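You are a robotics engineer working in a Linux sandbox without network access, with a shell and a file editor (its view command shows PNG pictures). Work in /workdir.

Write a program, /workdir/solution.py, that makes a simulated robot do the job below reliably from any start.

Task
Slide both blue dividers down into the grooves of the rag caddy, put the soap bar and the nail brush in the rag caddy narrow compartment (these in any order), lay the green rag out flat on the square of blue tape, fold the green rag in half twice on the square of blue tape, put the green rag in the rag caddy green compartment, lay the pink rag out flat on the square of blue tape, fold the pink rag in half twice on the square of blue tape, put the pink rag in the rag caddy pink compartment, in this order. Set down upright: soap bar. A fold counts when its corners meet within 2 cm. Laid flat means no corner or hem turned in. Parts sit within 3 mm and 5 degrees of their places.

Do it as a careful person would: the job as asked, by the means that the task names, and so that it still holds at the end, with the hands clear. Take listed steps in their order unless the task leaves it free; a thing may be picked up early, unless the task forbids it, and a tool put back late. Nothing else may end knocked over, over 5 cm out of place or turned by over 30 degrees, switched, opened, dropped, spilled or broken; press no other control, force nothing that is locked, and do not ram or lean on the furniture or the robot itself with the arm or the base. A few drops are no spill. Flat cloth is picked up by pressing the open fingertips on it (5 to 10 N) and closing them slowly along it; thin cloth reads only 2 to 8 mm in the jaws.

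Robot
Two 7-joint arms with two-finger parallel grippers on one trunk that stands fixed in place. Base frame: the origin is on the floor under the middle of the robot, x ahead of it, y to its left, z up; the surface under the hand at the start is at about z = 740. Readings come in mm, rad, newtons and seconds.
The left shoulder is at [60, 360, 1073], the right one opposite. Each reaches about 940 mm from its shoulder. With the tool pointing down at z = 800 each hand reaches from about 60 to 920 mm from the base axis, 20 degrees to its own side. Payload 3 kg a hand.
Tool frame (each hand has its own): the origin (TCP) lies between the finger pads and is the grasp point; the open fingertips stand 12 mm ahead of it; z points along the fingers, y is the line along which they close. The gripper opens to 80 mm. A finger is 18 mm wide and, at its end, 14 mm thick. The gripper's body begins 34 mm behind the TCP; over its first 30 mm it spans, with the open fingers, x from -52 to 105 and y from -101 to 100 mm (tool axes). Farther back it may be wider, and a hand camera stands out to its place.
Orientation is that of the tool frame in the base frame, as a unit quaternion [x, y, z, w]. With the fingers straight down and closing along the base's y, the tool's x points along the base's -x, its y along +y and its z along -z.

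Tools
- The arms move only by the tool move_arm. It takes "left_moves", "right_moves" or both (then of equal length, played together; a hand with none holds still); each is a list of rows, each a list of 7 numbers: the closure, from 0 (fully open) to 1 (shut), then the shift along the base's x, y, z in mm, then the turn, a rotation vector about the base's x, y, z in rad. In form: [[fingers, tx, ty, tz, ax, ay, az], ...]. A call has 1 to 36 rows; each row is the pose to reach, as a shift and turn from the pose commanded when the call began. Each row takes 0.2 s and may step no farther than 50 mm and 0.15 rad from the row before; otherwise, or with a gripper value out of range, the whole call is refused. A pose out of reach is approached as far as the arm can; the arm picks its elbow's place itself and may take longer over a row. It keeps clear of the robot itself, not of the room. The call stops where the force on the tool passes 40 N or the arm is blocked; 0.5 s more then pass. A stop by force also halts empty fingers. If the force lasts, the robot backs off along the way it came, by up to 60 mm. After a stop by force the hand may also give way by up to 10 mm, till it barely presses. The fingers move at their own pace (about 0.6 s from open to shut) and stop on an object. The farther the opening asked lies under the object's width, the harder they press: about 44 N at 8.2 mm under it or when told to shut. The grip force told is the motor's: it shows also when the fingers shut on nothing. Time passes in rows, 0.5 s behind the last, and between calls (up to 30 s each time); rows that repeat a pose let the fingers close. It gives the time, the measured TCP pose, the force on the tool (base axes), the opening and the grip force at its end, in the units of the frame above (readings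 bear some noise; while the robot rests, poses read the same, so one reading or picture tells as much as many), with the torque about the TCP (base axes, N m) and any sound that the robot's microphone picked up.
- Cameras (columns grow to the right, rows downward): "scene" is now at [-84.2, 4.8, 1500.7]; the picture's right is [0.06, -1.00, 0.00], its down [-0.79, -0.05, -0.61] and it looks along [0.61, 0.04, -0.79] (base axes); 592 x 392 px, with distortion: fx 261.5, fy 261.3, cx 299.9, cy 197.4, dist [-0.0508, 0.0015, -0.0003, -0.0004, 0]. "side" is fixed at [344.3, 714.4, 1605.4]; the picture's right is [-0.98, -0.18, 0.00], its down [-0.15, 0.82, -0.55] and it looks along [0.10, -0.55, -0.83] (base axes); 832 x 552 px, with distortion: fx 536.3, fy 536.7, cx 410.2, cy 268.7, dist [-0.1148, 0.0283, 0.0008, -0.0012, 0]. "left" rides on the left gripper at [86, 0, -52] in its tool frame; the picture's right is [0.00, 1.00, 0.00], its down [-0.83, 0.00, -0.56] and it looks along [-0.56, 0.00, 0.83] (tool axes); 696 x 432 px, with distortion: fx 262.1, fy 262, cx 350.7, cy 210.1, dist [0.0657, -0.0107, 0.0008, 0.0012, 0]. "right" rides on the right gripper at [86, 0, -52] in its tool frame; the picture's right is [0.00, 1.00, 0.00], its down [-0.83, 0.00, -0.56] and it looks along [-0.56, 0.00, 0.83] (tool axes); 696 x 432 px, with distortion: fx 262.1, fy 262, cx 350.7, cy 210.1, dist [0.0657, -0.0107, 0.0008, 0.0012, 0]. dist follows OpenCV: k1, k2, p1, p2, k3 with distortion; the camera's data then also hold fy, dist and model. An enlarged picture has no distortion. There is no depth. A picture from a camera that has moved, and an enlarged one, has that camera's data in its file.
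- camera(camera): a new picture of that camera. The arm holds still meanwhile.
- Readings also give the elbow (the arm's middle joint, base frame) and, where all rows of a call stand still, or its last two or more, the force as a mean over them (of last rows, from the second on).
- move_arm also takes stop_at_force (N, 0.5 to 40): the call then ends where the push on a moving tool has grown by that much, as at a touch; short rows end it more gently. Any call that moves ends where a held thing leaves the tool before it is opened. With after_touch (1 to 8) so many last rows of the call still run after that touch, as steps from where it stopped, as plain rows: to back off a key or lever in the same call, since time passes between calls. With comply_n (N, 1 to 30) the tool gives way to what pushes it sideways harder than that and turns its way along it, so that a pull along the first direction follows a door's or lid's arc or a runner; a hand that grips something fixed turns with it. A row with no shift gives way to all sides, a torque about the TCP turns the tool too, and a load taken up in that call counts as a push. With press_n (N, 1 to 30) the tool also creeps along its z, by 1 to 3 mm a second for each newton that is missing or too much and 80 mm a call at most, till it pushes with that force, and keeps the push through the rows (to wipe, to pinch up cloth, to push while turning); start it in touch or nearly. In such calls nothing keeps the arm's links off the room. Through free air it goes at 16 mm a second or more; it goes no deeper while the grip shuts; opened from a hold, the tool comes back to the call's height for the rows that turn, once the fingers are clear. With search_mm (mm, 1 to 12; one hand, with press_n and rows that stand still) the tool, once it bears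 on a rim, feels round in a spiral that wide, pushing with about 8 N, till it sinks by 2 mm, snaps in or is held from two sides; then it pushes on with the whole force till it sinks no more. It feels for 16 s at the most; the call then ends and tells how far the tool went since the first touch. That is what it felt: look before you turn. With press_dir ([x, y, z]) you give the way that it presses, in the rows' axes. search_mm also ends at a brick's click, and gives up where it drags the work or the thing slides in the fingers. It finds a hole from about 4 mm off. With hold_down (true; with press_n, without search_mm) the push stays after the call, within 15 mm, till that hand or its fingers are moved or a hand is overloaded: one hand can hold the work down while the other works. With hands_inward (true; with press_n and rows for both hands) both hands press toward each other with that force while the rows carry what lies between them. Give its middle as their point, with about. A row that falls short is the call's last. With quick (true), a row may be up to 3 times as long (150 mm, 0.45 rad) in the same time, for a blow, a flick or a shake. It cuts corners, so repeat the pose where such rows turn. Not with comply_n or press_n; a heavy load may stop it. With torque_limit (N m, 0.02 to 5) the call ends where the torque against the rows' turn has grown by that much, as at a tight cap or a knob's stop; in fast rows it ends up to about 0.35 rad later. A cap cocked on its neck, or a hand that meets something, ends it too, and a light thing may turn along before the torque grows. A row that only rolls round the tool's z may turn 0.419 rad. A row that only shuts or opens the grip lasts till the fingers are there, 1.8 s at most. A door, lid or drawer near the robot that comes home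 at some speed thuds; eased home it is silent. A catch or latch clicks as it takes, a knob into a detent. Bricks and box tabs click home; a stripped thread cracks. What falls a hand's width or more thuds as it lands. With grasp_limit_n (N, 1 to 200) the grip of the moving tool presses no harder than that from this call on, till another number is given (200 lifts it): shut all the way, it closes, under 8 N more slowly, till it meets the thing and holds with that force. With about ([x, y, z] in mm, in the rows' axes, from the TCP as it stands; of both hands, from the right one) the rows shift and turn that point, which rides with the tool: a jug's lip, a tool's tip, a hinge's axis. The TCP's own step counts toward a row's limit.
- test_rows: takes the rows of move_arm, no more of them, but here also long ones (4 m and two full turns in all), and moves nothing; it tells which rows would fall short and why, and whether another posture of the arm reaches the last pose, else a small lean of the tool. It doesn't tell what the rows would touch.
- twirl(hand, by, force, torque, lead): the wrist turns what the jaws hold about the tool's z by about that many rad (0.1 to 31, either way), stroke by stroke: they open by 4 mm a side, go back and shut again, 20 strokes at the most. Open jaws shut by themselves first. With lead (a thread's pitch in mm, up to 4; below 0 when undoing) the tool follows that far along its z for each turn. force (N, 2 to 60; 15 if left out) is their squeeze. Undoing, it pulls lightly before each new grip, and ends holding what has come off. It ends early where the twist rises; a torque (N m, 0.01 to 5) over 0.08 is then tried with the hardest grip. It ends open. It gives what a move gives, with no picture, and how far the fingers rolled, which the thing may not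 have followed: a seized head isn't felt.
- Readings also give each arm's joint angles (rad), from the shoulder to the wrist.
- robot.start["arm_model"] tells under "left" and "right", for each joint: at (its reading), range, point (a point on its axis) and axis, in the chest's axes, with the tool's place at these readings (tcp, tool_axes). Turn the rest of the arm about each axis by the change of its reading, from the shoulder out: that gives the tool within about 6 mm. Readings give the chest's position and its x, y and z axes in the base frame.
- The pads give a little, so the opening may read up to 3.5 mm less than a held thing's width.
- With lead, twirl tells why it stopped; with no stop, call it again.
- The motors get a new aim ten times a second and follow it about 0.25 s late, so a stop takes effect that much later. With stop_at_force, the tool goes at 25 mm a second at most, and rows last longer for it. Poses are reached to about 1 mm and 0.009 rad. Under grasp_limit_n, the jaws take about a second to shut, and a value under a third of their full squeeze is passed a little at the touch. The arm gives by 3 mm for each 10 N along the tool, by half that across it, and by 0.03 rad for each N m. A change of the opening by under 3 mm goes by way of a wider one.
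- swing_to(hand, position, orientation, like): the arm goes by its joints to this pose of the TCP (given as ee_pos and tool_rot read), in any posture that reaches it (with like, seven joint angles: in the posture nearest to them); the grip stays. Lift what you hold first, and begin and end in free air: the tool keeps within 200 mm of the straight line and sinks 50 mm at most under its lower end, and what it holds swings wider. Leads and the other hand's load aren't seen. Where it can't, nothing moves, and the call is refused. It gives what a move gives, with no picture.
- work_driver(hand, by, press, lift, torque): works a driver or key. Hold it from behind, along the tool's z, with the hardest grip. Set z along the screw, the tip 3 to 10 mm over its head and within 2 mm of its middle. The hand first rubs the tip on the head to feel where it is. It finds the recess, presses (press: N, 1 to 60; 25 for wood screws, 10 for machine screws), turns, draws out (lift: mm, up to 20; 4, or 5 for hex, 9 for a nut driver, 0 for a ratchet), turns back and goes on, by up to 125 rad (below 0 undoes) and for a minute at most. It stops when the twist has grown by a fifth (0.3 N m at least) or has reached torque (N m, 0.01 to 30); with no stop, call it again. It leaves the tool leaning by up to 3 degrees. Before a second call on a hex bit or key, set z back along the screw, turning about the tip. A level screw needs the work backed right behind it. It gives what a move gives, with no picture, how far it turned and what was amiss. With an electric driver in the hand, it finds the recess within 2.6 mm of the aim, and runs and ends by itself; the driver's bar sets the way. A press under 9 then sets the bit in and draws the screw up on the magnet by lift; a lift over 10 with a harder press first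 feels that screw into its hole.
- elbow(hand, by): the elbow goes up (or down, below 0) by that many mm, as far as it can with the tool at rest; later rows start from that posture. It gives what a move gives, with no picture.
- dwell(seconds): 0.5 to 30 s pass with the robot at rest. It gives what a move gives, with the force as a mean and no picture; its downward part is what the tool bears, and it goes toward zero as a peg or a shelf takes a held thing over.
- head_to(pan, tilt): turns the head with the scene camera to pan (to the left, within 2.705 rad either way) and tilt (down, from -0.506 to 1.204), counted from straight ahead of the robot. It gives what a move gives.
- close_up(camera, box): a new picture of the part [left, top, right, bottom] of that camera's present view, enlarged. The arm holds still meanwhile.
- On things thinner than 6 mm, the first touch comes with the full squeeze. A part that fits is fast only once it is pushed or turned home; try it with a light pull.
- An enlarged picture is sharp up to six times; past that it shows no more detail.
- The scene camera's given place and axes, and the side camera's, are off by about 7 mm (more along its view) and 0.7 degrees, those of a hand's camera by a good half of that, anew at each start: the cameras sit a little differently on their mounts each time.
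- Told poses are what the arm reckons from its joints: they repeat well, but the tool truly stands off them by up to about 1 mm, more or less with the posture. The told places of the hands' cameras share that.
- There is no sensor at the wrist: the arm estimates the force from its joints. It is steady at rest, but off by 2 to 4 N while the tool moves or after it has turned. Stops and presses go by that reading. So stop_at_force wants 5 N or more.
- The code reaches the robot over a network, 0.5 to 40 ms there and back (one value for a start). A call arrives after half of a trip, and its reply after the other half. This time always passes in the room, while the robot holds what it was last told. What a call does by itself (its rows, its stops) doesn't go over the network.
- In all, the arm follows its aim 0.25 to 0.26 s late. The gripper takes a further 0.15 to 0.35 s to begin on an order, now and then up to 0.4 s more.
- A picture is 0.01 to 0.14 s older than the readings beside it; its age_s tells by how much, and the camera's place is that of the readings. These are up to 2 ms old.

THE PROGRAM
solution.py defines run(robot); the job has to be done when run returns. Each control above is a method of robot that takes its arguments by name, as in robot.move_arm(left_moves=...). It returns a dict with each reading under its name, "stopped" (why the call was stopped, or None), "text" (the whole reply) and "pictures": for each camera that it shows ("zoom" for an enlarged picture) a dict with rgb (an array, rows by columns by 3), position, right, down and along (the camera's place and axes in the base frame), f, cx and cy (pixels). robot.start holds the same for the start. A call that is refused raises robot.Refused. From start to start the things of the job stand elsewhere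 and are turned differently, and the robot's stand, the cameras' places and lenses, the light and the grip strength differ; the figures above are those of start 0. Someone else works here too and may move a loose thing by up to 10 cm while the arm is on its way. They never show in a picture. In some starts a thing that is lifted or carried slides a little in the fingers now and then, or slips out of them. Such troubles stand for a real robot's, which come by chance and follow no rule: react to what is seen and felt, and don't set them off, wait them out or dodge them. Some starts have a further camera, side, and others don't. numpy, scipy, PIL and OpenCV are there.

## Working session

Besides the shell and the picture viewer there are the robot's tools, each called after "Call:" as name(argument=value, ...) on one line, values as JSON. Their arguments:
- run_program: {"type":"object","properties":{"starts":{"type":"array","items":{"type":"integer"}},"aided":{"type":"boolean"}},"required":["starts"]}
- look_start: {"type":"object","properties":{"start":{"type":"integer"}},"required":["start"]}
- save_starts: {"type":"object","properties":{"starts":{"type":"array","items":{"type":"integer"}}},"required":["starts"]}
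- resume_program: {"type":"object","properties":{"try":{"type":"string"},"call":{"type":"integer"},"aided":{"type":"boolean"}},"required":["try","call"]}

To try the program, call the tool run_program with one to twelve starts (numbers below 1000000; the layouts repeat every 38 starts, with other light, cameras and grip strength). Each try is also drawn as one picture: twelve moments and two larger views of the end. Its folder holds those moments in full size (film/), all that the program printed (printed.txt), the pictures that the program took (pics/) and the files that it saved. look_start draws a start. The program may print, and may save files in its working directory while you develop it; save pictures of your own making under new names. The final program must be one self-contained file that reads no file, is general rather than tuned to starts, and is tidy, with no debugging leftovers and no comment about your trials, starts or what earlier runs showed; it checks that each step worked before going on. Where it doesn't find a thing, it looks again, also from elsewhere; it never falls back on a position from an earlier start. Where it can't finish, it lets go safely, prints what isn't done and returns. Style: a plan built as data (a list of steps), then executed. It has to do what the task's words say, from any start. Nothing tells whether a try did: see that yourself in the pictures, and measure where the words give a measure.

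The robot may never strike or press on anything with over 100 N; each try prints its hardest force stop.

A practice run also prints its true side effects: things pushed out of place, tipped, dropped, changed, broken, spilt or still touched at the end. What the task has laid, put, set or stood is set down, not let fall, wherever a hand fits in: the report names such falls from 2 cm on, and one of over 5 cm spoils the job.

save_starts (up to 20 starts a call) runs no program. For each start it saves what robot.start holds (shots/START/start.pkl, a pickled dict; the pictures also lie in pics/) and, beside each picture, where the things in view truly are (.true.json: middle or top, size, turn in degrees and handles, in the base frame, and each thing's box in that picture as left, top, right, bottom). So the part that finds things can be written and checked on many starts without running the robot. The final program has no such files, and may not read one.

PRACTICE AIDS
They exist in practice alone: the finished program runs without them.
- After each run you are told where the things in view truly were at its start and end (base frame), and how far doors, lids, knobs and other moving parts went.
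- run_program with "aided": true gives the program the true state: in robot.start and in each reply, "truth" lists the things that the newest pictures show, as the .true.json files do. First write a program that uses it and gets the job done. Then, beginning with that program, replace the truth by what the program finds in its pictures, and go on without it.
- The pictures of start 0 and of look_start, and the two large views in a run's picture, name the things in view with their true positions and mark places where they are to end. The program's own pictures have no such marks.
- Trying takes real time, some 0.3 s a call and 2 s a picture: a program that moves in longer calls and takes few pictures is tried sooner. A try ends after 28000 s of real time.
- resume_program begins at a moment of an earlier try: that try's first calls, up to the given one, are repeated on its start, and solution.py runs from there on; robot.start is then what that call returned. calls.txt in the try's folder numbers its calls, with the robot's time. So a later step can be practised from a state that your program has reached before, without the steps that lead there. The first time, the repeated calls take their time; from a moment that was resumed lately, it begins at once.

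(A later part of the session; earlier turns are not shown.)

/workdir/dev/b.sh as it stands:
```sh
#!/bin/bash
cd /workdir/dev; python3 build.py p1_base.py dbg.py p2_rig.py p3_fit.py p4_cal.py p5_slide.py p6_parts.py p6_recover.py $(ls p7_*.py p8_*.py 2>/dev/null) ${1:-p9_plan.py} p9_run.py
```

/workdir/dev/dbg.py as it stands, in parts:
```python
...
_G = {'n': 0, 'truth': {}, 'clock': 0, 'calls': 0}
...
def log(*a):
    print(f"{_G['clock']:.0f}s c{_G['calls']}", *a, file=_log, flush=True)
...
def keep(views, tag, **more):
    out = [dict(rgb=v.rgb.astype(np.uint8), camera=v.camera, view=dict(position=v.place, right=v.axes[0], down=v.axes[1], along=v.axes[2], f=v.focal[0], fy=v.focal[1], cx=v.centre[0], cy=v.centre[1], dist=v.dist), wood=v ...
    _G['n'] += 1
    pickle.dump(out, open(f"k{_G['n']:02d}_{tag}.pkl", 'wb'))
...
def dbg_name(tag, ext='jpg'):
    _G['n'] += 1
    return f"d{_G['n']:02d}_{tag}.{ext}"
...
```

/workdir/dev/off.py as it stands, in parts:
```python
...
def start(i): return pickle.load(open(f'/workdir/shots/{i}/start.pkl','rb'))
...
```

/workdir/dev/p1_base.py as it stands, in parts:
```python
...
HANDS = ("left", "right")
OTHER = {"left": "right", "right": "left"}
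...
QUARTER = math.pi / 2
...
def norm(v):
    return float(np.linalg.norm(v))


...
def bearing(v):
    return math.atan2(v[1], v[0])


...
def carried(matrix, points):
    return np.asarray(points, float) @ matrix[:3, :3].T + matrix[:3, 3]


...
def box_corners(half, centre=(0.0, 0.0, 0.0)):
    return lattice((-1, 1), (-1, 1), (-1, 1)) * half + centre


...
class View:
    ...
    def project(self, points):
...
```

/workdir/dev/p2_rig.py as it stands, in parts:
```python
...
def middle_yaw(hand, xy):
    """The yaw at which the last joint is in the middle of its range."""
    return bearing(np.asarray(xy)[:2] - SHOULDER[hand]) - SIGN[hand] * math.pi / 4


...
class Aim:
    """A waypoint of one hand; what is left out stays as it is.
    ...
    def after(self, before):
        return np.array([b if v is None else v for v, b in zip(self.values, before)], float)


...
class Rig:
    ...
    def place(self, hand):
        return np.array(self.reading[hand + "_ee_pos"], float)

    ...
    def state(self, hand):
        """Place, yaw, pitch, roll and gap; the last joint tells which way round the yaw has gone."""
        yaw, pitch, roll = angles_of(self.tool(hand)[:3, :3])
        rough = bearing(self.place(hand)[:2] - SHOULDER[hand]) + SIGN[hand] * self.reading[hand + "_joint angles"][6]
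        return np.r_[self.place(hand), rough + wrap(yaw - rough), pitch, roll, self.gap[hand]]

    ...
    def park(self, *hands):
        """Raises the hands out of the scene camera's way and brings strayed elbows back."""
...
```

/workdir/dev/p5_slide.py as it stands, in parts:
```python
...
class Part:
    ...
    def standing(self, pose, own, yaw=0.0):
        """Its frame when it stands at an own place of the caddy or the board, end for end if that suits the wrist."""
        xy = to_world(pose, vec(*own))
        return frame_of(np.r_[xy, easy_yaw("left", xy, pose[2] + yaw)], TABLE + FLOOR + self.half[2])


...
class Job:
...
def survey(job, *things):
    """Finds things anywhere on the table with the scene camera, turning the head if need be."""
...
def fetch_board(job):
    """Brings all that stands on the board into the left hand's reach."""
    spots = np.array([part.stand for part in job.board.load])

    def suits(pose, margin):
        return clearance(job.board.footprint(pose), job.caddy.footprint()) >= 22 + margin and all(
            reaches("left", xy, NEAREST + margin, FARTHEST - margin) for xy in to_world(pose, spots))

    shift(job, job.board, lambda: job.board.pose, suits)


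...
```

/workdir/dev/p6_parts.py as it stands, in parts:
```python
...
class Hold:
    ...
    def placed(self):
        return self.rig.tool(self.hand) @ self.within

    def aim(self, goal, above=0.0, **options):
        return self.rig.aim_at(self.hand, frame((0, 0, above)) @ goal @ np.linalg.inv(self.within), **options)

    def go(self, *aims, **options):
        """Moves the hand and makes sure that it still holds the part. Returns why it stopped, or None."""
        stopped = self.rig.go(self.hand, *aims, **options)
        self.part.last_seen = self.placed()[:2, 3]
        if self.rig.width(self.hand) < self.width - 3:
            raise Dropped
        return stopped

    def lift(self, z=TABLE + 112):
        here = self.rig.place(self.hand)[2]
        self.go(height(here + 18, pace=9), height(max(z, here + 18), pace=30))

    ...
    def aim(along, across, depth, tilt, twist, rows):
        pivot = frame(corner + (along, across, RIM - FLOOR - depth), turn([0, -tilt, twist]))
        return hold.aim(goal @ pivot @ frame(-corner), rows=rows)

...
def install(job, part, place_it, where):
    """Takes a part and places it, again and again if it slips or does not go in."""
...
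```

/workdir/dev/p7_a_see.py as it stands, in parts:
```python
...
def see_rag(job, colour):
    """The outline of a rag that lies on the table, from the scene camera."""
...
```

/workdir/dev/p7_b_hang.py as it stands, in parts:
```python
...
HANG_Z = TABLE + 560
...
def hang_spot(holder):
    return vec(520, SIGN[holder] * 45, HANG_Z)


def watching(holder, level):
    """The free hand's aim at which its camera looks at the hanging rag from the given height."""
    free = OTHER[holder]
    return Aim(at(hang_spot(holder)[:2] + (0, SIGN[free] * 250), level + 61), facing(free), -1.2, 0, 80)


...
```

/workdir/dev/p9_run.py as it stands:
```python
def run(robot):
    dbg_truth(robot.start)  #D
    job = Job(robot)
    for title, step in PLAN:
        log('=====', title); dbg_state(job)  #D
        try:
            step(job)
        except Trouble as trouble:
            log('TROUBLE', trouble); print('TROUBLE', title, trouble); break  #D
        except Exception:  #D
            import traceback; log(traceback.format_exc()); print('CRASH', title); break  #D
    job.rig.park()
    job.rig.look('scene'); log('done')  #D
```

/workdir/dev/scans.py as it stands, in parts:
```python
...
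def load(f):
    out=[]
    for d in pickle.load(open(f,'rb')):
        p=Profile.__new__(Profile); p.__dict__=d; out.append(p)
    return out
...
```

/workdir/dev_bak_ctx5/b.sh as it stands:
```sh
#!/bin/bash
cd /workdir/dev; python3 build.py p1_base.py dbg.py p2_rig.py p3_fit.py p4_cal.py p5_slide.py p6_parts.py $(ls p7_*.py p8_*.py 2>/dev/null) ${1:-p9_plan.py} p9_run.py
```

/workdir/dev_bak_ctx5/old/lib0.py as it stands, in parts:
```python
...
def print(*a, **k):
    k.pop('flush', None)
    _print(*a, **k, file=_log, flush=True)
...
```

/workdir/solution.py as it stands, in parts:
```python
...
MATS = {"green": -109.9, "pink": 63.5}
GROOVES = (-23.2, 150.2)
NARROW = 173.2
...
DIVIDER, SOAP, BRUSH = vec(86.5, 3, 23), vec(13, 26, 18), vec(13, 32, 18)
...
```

```bash
cd /workdir/dev; cat p7_c_flat.py p7_d_fold.py plan_cloth.py; cat lint.py lg.py tr2.py; ls /workdir; ls /workdir/* | head -60; python3 -c "
import json;print(json.dumps(json.load(open('/workdir/shots/0/pics/000_scene.true.json')))[:2500])"
```

```text
# ---------------------------------------------------------------- laying a rag out flat


def lay(rig, end, sense, hang, z):
    """Lays the cloth that hangs between the hands down along x, the hands leading in the given sense up to end."""
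    ramp = ((-hang - 74, hang + 12, 48), (-hang + 36, hang - 38, 35), (-14, 35, 35), (0, z - TABLE, 8))
    paths = {h: [Aim((end + sense * dx, None, TABLE + dz), pace=pace) for dx, dz, pace in ramp] for h in HANDS}
    carry(rig, {h: [Aim((end + sense * ramp[0][0], None, TABLE + hang + 35), gentle=True)] for h in HANDS}, rest=2)
    carry(rig, paths)


def hem_grips(hem, sense):
    """Where the hands pinch a hem's corners so that the rag trails them when they lay it in the given sense."""
    a, b = hem
    along = unit(b - a)
    spots = [a + 17 * along + 24 * left_of(along), b - 17 * along + 24 * left_of(along)][::-sense]
    slant = wrap(bearing(spots[0] - spots[1]) - QUARTER)
    return {hand: (xy, facing(hand) + slant) for hand, xy in zip(HANDS, spots)}, slant


def relay(job, hems):
    """Lifts the rag by the corners of a hem and lays it on the square, or first away from the robot. False if it cannot."""
    rig = job.rig
    choices = []
    for hem, sense in itertools.product(hems, (-1, 1)):
        grips, slant = hem_grips(hem, sense)
        if abs(slant) < 1.75 and all(reaches(h, xy, 272, STRETCHED) and wrist_room(h, xy, yaw) > 0.2
                                     for h, (xy, yaw) in grips.items()):
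            choices.append((abs(slant) + 2 * sense, sense, grips))
    if not choices:
        return False
    _, sense, grips = min(choices, key=lambda choice: choice[0])
    log('relay sense', sense, {h: (g[0], round(g[1], 2)) for h, g in grips.items()})  #D
    pinch(rig, grips, 30)
    left, right = (grips[hand][0] for hand in HANDS)
    half, slant = norm(left - right) / 2, wrap(bearing(left - right) - QUARTER)
    x, y = job.station()
    start, goal = np.r_[(left + right) / 2, slant], vec(x + 130 if sense < 0 else 470, y, 0)
    shares = ((0.0, 50, 20), (0.25, 150, 35), (0.5, 240, 40), (0.75, 295, 40), (1.0, 305, 40))
    poses = [(start + share * (goal - start), dz, pace) for share, dz, pace in shares]
    carry(rig, {h: [Aim(at(to_world(p, vec(0, SIGN[h] * half)), TABLE + dz), facing(h) + p[2], pace=pace)
                    for p, dz, pace in poses] for h in HANDS}, rest=3)
    dbg_side(rig, at(goal, TABLE + 305))  #D
    lay(rig, x - RAG / 2 + 24 if sense < 0 else 720, sense, RAG - 16, TOUCH)
    open_hands(rig, HANDS, 32)
    return True


def spread_corners(job, outline):
    """The four corners, counterclockwise from the near left one, if they lie open and straight on the square."""
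    corners = np.array([point for _, point in outline.clean_corners()])
    if len(corners) != 4 or outline.area < 0.92 * RAG ** 2:
        return None
    corners = np.roll(corners, -np.argmax((corners - outline.centre) @ (-1, 1)), axis=0)
    slant = wrap(bearing(corners[0] + corners[3] - corners[1] - corners[2]) - QUARTER)
    return corners if abs(slant) < 0.2 and np.abs(to_own(job.square, corners)).max() < TAPE_OUTER else None


def diagonals_of(corners):
    """The ends of the diagonals, the left one first; the shorter diagonal comes first."""
    return sorted([corners[[0, 2]], corners[[3, 1]]], key=lambda ends: norm(ends[0] - ends[1]))


def smooth(rig, corners):
    """Draws out the ends of the rag's shorter diagonal, which takes out skew and ridges."""
    ends = dict(zip(HANDS, diagonals_of(corners)[0]))
    diagonal = ends["left"] - ends["right"]
    way, pull = unit(diagonal), np.clip((DIAGONAL - norm(diagonal)) / 2 + 1, 3, 14)
    spots = {h: ends[h] - SIGN[h] * 24 * way for h in HANDS}
    hover(rig, {h: (spots[h], facing(h)) for h in HANDS}, TOUCH + 16, 6)
    rig.move({h: [Aim(at(spots[h], TOUCH), pace=8)] for h in HANDS}, rest=1)
    rig.move({h: [Aim(at(spots[h] + SIGN[h] * pull * way, TOUCH), pace=3)] for h in HANDS}, rest=1)
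    rig.move({h: [height(TOUCH + 25, pace=15)] for h in HANDS})


def lay_flat(job, colour):
    """Works on the rag till it lies flat and square on the tape. Returns its corners."""
    pulls = 0
    for attempt in range(_G.get("tries", 24)):
        outline = see_rag(job, colour)
        corners, hems = spread_corners(job, outline), outline.clean_hems()
        dbg_outline(outline, colour, corners, hems)  #D
        if corners is not None:
            short, long = (norm(a - b) for a, b in diagonals_of(corners))
            log('diagonals', round(short, 1), round(long, 1))  #D
            whole = len(hems) == 4 and outline.area > 0.955 * RAG ** 2
            if whole and short > DIAGONAL - 7 - 2 * pulls and long - short < 5 + pulls:
                return corners
            if pulls < 4:
                smooth(job.rig, corners)
                pulls += 1
                continue
        pulls = 0
        try:
            if not relay(job, hems):
                open_in_air(job, outline, colour, attempt)
            job.rags[colour] = job.work_area()
        except Dropped:
            log('DROPPED', job.rig.width('left'), job.rig.width('right'))  #D
            set_down_cloth(job)
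            del job.rags[colour]
    raise Trouble(f"the {colour} rag does not come to lie flat")


# ---------------------------------------------------------------- folding a rag and stowing it

HALF = RAG / 2


def seen_by_hand(job, hand, colour, centre, span, z):
    """The outline of the rag, or of as much of it as a hand's camera shows, taken at the height z."""
    top = TopView(job.rig.look(hand), centre - span, centre + span, TABLE + z, 0.7)
    mask = rag_mask(job, top, colour)
    if mask.sum() < 8000:
        raise Dropped
    return Outline(top, mask)


def side_grips(corners):
    """Where the hands pinch a flat rag in the middle of its left and right hems."""
    ends = {"left": (corners[0] + corners[3]) / 2, "right": (corners[1] + corners[2]) / 2}
    across = unit(ends["left"] - ends["right"])
    return {h: (ends[h] - SIGN[h] * 18 * across, facing(h) + wrap(bearing(across) - QUARTER)) for h in HANDS}


def fold_once(job, colour, corners):
    """Lifts the flat rag along its middle line and lays it down doubled, with its hems away from the robot."""
    rig = job.rig
    rig.move({h: [Aim(at(eased(h, xy), TABLE + 190), yaw, 0, 0, 30)] for h, (xy, yaw) in side_grips(corners).items()}, rest=1)
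    for hand, pair in zip(HANDS, ((0, 3), (1, 2))):
        found = [p for _, p in seen_by_hand(job, hand, colour, corners.mean(axis=0), 190, 1.5).clean_corners()]
        for k in pair:
            nearest = min(found, key=lambda p: norm(p - corners[k]), default=corners[k] + 20)
            if norm(nearest - corners[k]) > 12:
                raise Dropped
            dbg_corner(colour, corners[k], nearest)  #D
            corners[k] = nearest
    grips = side_grips(corners)
    half = norm(grips["left"][0] - grips["right"][0]) / 2
    pinch(rig, grips, 30)
    x, y = max(job.square[0], 440), job.station()[1]
    carry(rig, {h: [height(TABLE + 60, pace=25), height(TABLE + 155, pace=40),
                    Aim((x + 160, y + SIGN[h] * half, TABLE + 150), facing(h))] for h in HANDS})
    ramp = ((160, 132, 48), (60, 85, 30), (-45, 32, 30), (-55, 25, 10))
    carry(rig, {h: [Aim((x + dx, None, TABLE + dz), pace=pace) for dx, dz, pace in ramp] for h in HANDS})
    rig.move({h: [Aim(gap=20)] for h in HANDS})
    rig.move({h: [Aim((x - 75, None, TABLE + 50), pace=15), height(TABLE + 120)] for h in HANDS})
    job.rags[colour] = rectangle(HALF / 2 + 20, HALF, (x, y))


def hem_of_strip(job, colour):
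    """The middle of the doubled rag's far edge and that edge's slant, as a pose."""
    outline = see_rag(job, colour)
    far = outline.edge[(outline.edge[:, 0] > outline.centre[0] + 25) & (np.abs(outline.edge[:, 1] - outline.centre[1]) < 105)]
    slant = -math.atan(np.polyfit(far[:, 1], far[:, 0], 1)[0])
    pose = np.r_[far.mean(axis=0), slant]
    own = to_own(pose, outline.body)
    sides = np.percentile(own[(own[:, 0] > -45) & (own[:, 0] < -5), 1], (1, 99))
    dbg_strip(outline, colour, pose, own, sides)  #D
    return np.r_[to_world(pose, vec(0, sides.mean())), slant]


def fold_again(job, colour, hem):
    """Lifts the doubled rag along its short middle line and lays it down in four layers, with the fold to the left."""
    rig = job.rig
    insets = {"left": -108.0, "right": -20.0}
    yaws = {"left": 0.0, "right": math.pi}
    pinch(rig, {h: (to_world(hem, vec(insets[h], 0)), yaws[h] + hem[2]) for h in HANDS}, 56, -0.38, 2.0)
    y = job.square[1]
    carry(rig, {h: [height(TABLE + 60, pace=25), height(TABLE + 148, pace=35),
                    Aim((hem[0] + insets[h], y - 130, None), yaws[h], roll=-SIGN[h] * 0.5, pace=30)] for h in HANDS}, rest=2)
    ramp = ((-130, 134, 0.5), (20, 102, 0.5), (80, 70, 0.45), (110, 32, 0.1))
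    carry(rig, {h: [Aim((None, y + dy, TABLE + dz), roll=-SIGN[h] * roll, pace=25) for dy, dz, roll in ramp] for h in HANDS})
    rig.move({h: [Aim(gap=24)] for h in HANDS})
    rig.move({h: [height(TABLE + 80, roll=0, pace=20),
                  Aim((hem[0] + insets[h] - SIGN[h] * 44, y + 90 + SIGN[h] * 150, TABLE + 190))] for h in HANDS})
    job.rags[colour] = rectangle(HALF / 2, HALF / 2, (hem[0] - 64, y + 52))


def see_pack(job, colour):
    """The twice folded rag from straight above."""
    rig = job.rig
    centre = see_rag(job, colour).centre
    rig.travel("left", centre + (50, 0), TABLE + 150, 0.0, -0.38, gap=80)
    outline = seen_by_hand(job, "left", colour, centre, 120, 8)
    dbg_pack(outline, colour)  #D
    return outline


def stow(job, colour, pack):
    """Takes the folded rag at its fold, draws it over the caddy's wall and lets it down in its compartment."""
    rig, caddy = job.rig, job.caddy
    locate(job, caddy, "left")
    grip = vec(np.mean(pack.extent(vec(1, 0))), pack.extent(vec(0, 1))[1] + 2.5)
    rig.travel("left", grip, TABLE + 35, 0.0, 0.0, -0.06, 41)
    rig.go("left", height(TOUCH + 1, pace=6), rest=1)
    rig.go("left", Aim(gap=0))
    say(rig, 'pack pinched', 'left')  #D
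    middle = caddy.spot((0, MATS[colour]))

    def ease(way):
        yaw = easy_yaw("left", middle, bearing(way) - QUARTER, 2 * math.pi)
        spots = [middle - 135 * way, middle + 60 * way]
        return min(min(200 * wrist_room("left", xy, yaw), reach_of("left", xy) - 300, 820 - reach_of("left", xy), 90)
                   for xy in spots) - 10 * abs(yaw), yaw, way

    _, yaw, way = max((ease(side * heading(caddy.pose[2])) for side in (-1, 1)), key=lambda choice: choice[0])
    start = middle - 135 * way
    carry(rig, {"left": [Aim((None, grip[1] - 30, TABLE + 80), roll=0, pace=25), Aim((None, grip[1] - 60, TABLE + 165), pace=30),
                         height(TABLE + 205), Aim(at(start, TABLE + 205), yaw, gentle=True), height(TABLE + 155, pace=25)]}, rest=2)
    ramp = ((-110, 145), (-40, 105), (20, 85), (58, 60), (60, 32))
    carry(rig, {"left": [Aim(at(middle + s * way, TABLE + dz), pace=20) for s, dz in ramp]})
    rig.go("left", Aim(at(middle + 54 * way, TABLE + 32), gap=18))
    rig.go("left", height(TABLE + 90, pace=25), height(TABLE + 160, gap=80), rest=1)
    keep([rig.look('left')], 'stowed'); dbg_spread('STOWED', colour, caddy.pose, (0, MATS[colour]))  #D
    del job.rags[colour]


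def fold(job, colour, corners):
    fold_once(job, colour, corners)
    fold_again(job, colour, hem_of_strip(job, colour))
    return see_pack(job, colour)


def quick_clear(job):
    survey(job, job.caddy, job.board)
    for colour in MATS: see_rag(job, colour)
    place_caddy(job)
    board = job.board
    shift(job, board, lambda: board.pose, lambda pose, margin: clearance(board.footprint(pose), job.work_area()) >= margin)


def one_rag(job, colour):
    for _ in range(2):
        try:
            corners = lay_flat(job, colour); dbg_state(job); log('FLAT')
            stow(job, colour, fold(job, colour, corners))
            return
        except Dropped:
            log('DROPPED in fold'); set_down_cloth(job)


PLAN = [("square", find_square), ("clear", quick_clear), ("green", lambda job: one_rag(job, 'green')), ("pink", lambda job: one_rag(job, 'pink'))]
_G['tries'] = 12
import ast,builtins,symtable,sys
src=open('/workdir/solution.py').read(); top=symtable.symtable(src,'s','exec')
defined={s.get_name() for s in top.get_symbols() if s.is_assigned() or s.is_imported() or s.is_namespace()}|set(dir(builtins))
used=set()
def walk(t):
    for s in t.get_symbols():
        if s.is_referenced() and (s.is_global() or t is top):
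            used.add(s.get_name())
            if s.get_name() not in defined: print('undefined',s.get_name(),'in',t.get_name())
    for c in t.get_children(): walk(c)
walk(top)
if '-u' in sys.argv: print('unused',sorted(defined-used-set(dir(builtins))))
import sys,re
run,st,a,b=sys.argv[1:5]; pat=sys.argv[5] if len(sys.argv)>5 else ''; w=int(sys.argv[6]) if len(sys.argv)>6 else 170
n=0
for l in open(f'/workdir/runs/{run}_start{st}/log.txt'):
    m=re.match(r'\d+s c(\d+)',l)
    if m and int(a)<=int(m[1])<=int(b) and re.search(pat,l):
        print(re.sub(r' +',' ',l.rstrip())[:w]); n+=1
        if n>40: print('...'); break
import sys,re,glob
for d in sorted(glob.glob(f'/workdir/runs/{sys.argv[1]}_start*'),key=lambda d:int(d.split('start')[1])):
    out=''
    for l in open(d+'/log.txt'):
        c=l.split()[1] if l[0].isdigit() else ''
        if '=====' in l: out+='\n  ['+l.split('===== ')[1].strip()[:14]+']'
        elif m:=re.search(r'OUTLINE area (\S+) corners (\d+) .* hems (\d)',l): out+=f' |{c} {m[1][1:4]}c{m[2]}h{m[3]}'
        elif m:=re.search(r'SCAN length (\d+)',l): out+=f' L{m[1]}'
        elif m:=re.search(r'TOOK \w+ w (\S+).*corners at \[(.*)\]',l): out+=' t'+('('+','.join(m[2].split()[:3])+')' if float(m[1])>.9 else 'X')
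        elif m:=re.search(r'relay sense (\S+)',l): out+=' R'+m[1]
        elif m:=re.search(r'diagonals (\S+) (\S+)',l): out+=f' d{float(m[1]):.0f}/{float(m[2]):.0f}'
        elif 'STOP' in l: out+=f' STOP{c}'
        elif 'DROPPED' in l: out+=f' DROP{c}'
        elif 'FLAT' in l: out+=f' FLAT{c}'
        elif m:=re.search(r'FOLD1 miss (\[.*?\]) (\[.*?\])',l): out+=' F1'+re.sub(r'\s+',' ',m[1]+m[2])
        elif m:=re.search(r'(FOLD2|STOWED) \w+ spread (\S+)',l): out+=f' {m[1]}{c}={m[2]}'
        elif 'TROUBLE' in l or 'Traceback' in l: out+=' TROUBLE'
    print('##',d.split('/')[-1],out)
dev
dev_bak_ctx5
pics
runs
shots
solution.py
start0
tr.py
/workdir/solution.py
/workdir/tr.py

/workdir/dev:
b.sh
build.py
bv.sh
dbg.py
ik.py
ikpose.py
lg.py
lint.py
mkres.py
mont.py
off.py
offv.py
old
p1_base.py
p2_rig.py
p3_fit.py
p4_cal.py
p5_slide.py
p6_parts.py
p6_recover.py
p7_a_see.py
p7_b_hang.py
p7_c_flat.py
p7_d_fold.py
p9_plan.py
p9_run.py
pairs.py
plan_cloth.py
plan_view.py
res.sh
res_run.py
scans.py
sum.py
t_air.py
t_b.py
t_brush.py
t_cal.py
t_cal2.py
t_hull.py
t_jaws.py
t_m.py
t_pack.py
t_plan.py
tr2.py
var.py
x1.py
xlib.py

/workdir/dev_bak_ctx5:
b.sh
build.py
bv.sh
dbg.py
ik.py
ikpose.py
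{"time_s": 0.0, "things": [{"name": "rag caddy", "centre": [506.0, 347.0, 760.0], "size": [180.0, 400.0, 40.0], "yaw": 117.0, "tilt": 0, "foot_top_z": [740.0, 780.0], "box": [183, 147, 257, 246]}, {"name": "divider", "centre": [553.0, 33.0, 769.0], "size": [173.0, 6.0, 46.0], "yaw": 16.0, "tilt": 0, "foot_top_z": [746.0, 792.0], "box": [296, 162, 308, 205]}, {"name": "divider", "centre": [541.0, 76.0, 769.0], "size": [173.0, 6.0, 46.0], "yaw": 16.0, "tilt": 0, "foot_top_z": [746.0, 792.0], "box": [285, 164, 296, 207]}, {"name": "soap bar", "centre": [676.0, 90.0, 764.0], "size": [52.0, 26.0, 36.0], "yaw": 106.0, "tilt": 0, "foot_top_z": [746.0, 782.0], "box": [282, 154, 296, 166]}, {"name": "rag caddy narrow compartment", "top": [351.0, 269.0, 746.0], "size": [164.0, 38.0], "yaw": 117.0}, {"name": "nail brush", "centre": [737.0, 107.0, 764.0], "size": [64.0, 26.0, 36.0], "yaw": 106.0, "tilt": 0, "foot_top_z": [746.0, 782.0], "box": [279, 144, 294, 155]}, {"name": "green rag", "centre": [355.0, -306.0, 757.0], "corners": [[285.0, -381.0, 741.0], [397.0, -377.0, 753.0], [380.0, -184.0, 741.0], [332.0, -191.0, 747.0]], "top_z": 782.0, "own_corners": [[285.0, -381.0, 741.0], [346.0, -305.0, 741.0], [380.0, -184.0, 741.0], [313.0, -342.0, 742.0]], "lies_open": 0.26, "box": [363, 218, 429, 257]}, {"name": "square of blue tape", "top": [440.0, -40.0, 740.0], "size": [350.0, 350.0], "yaw": -90.0}, {"name": "rag caddy green compartment", "top": [604.0, 395.0, 746.0], "size": [164.0, 164.0], "yaw": 117.0}, {"name": "pink rag", "centre": [601.0, -301.0, 761.0], "corners": [[507.0, -347.0, 751.0], [548.0, -400.0, 756.0], [674.0, -273.0, 744.0], [644.0, -225.0, 751.0]], "top_z": 801.0, "own_corners": [[634.0, -337.0, 746.0], [663.0, -238.0, 766.0], [635.0, -250.0, 762.0], [533.0, -394.0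, 741.0]], "lies_open": 0.29, "box": [367, 164, 418, 200]}, {"name": "rag caddy pink compartment", "top": [449.0, 318.0, 746.0], "size": [164.0, 164.0], "yaw": 117.0}, {"name": "divider board", "centre": [610.0, 72.0, 750.0], "size": [320.0, 80.0, 20.0], "yaw": 16.0, "tilt": 0, "foot_top_z": [740.0, 760.0], "box": [276, 148, 313, 210]}]}
```

```bash
cd /workdir/dev; cat >> dbg.py <<'EOF'
def dbg_drop(job, hold):
    if not _G.get('drops'): return
    rng = _G.setdefault('rng', np.random.default_rng(int(abs(job.rig.robot.start['left_ee_pos'][0] * 10))))
    _G.setdefault('which', [job.dividers[rng.integers(2)], (job.brush, job.soap)[rng.integers(2)]])
    part = hold.part
    if part not in _G['which']: return
    hold.lift()
    own = (0, GROOVES[job.dividers.index(part)]) if part.half is DIVIDER else (0, NARROW)
    goal = part.standing(job.caddy.pose, own, 0 if part.half is DIVIDER else QUARTER)
    share = rng.choice([0.0, 0.3, 0.5, 0.8, 1.0])
    here = job.rig.state('left'); there = hold.aim(goal, 72).after(here)
    s = here + share * (there - here)
    hold.go(Aim(s[:3], s[3], rng.uniform(-0.3, 0.3), rng.uniform(-0.25, 0.25)))
    job.rig.go('left', Aim(gap=60), rest=2)
    log('DELIBERATE', part.name, share)
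    raise Dropped
def dbg_found(part, placed, strength, sights):
    ts = _G['truth'].get('dividers', []) if part.name == 'divider' else [_G['truth'][part.name]] if part.name in _G['truth'] else []
    t = min(ts, key=lambda t: norm(t['centre'] - placed[:3, 3])) if ts else None
    long = placed[:3, int(np.argmax(part.half))]
    log('FOUND', part.name, round(strength, 2), placed[:3, 3], 'up', placed[2, :3].round(2).tolist(), 'yaw', round(math.degrees(bearing(long))), *(['err', placed[:3, 3] - t['centre'], 'true yaw', t['yaw'], 'tilt', t['tilt']] if t else []))
    ims = []
    for view, picture in sights:
        im = np.ascontiguousarray(view.rgb[..., ::-1].astype(np.uint8)); c = np.rint(view.project(carried(placed, box_corners(part.half)))).astype(int)
        for i, j in itertools.combinations(range(8), 2):
            if i ^ j in (1, 2, 4): cv2.line(im, tuple(c[i].tolist()), tuple(c[j].tolist()), (0, 0, 255), 1)
        ims.append(im[:, 100:-100])
    cv2.imwrite(dbg_name('found'), np.vstack([np.hstack(ims[:2]), np.hstack(ims[2:])]))
    keep([v for v, _ in sights], 'found', part=part.name, caddy=_G['job'].caddy.pose, board=_G['job'].board.pose, square=_G['job'].square)
EOF
cat > plan_rigid.py <<'EOF'


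def probe_watch(job):
    rig = job.rig
    rig.park()
    for holder in HANDS:
        free = OTHER[holder]
        rig.go(holder, Aim(hang_spot(holder), middle_yaw(holder, hang_spot(holder)), gentle=True))
        a, b = rig.state(free), watching(holder, HANG_Z - 320).after(rig.state(free))
        for share in (0.25, 0.5, 0.75, 1.0):
            s = a + share * (b - a)
            stopped = rig.go(free, Aim(s[:3], *s[3:6]), rest=1)
            log('probe', free, share, rig.place(free), 'elbow', rig.reading[free + '_elbow'], rig.reading[free + '_joint angles'], stopped)
            if stopped: break
        rig.park()


def both_rags(job):
    for colour in MATS:
        see_rag(job, colour)


PLAN = [
    ("find the square of tape", find_square),
    ("find the caddy and the board", lambda job: survey(job, job.caddy, job.board)),
    ("find the rags", both_rags),
    ("slide the caddy clear of the square", place_caddy),
    ("bring the board within reach", fetch_board),
    ("measure the caddy", learn_caddy),
    ("first divider", lambda job: install(job, job.dividers[0], seat_divider, GROOVES[0])),
    ("second divider", lambda job: install(job, job.dividers[1], seat_divider, GROOVES[1])),
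    ("brush", lambda job: install(job, job.brush, stand_brush, -22.0)),
    ("soap", lambda job: install(job, job.soap, stand_soap, 33.0)),
    ("slide the board clear of the square", clear_board),
    ("put the board and the caddy back", put_back),
]
_G['drops'] = True
EOF
python3 - <<'EOF'
import re
s=open('p9_run.py').read()
s=s.replace("    job = Job(robot)\n","    job = Job(robot)\n    _G['job'] = job  #D\n")
open('p9_run.py','w').write(s)
s=open('dbg.py').read()
s=s.replace("    if part not in _G['which']: return\n","    if part not in _G['which']: return\n    _G['which'].remove(part)\n")
open('dbg.py','w').write(s)
s=open('p5_slide.py').read()
s=s.replace("""    spots = np.array([part.stand for part in job.board.load])
""","""    spots = np.array([part.stand for part in job.board.load]).reshape(-1, 2)
""")
open('p5_slide.py','w').write(s)
EOF
./b.sh plan_rigid.py; python3 lint.py -u
```

```text
2363 lines
unused ['FREE', '_T0', 'fold', 'lay_flat', 'probe_watch', 'run', 'stow']
```

```bash
cd /workdir/dev; python3 - <<'EOF'
s=open('plan_rigid.py').read()
s=s.replace("""put_back),
]""","""put_back),
    ("probe", probe_watch),
]""")
open('plan_rigid.py','w').write(s)
EOF
./b.sh plan_rigid.py; python3 lint.py
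```

```text
2364 lines
```

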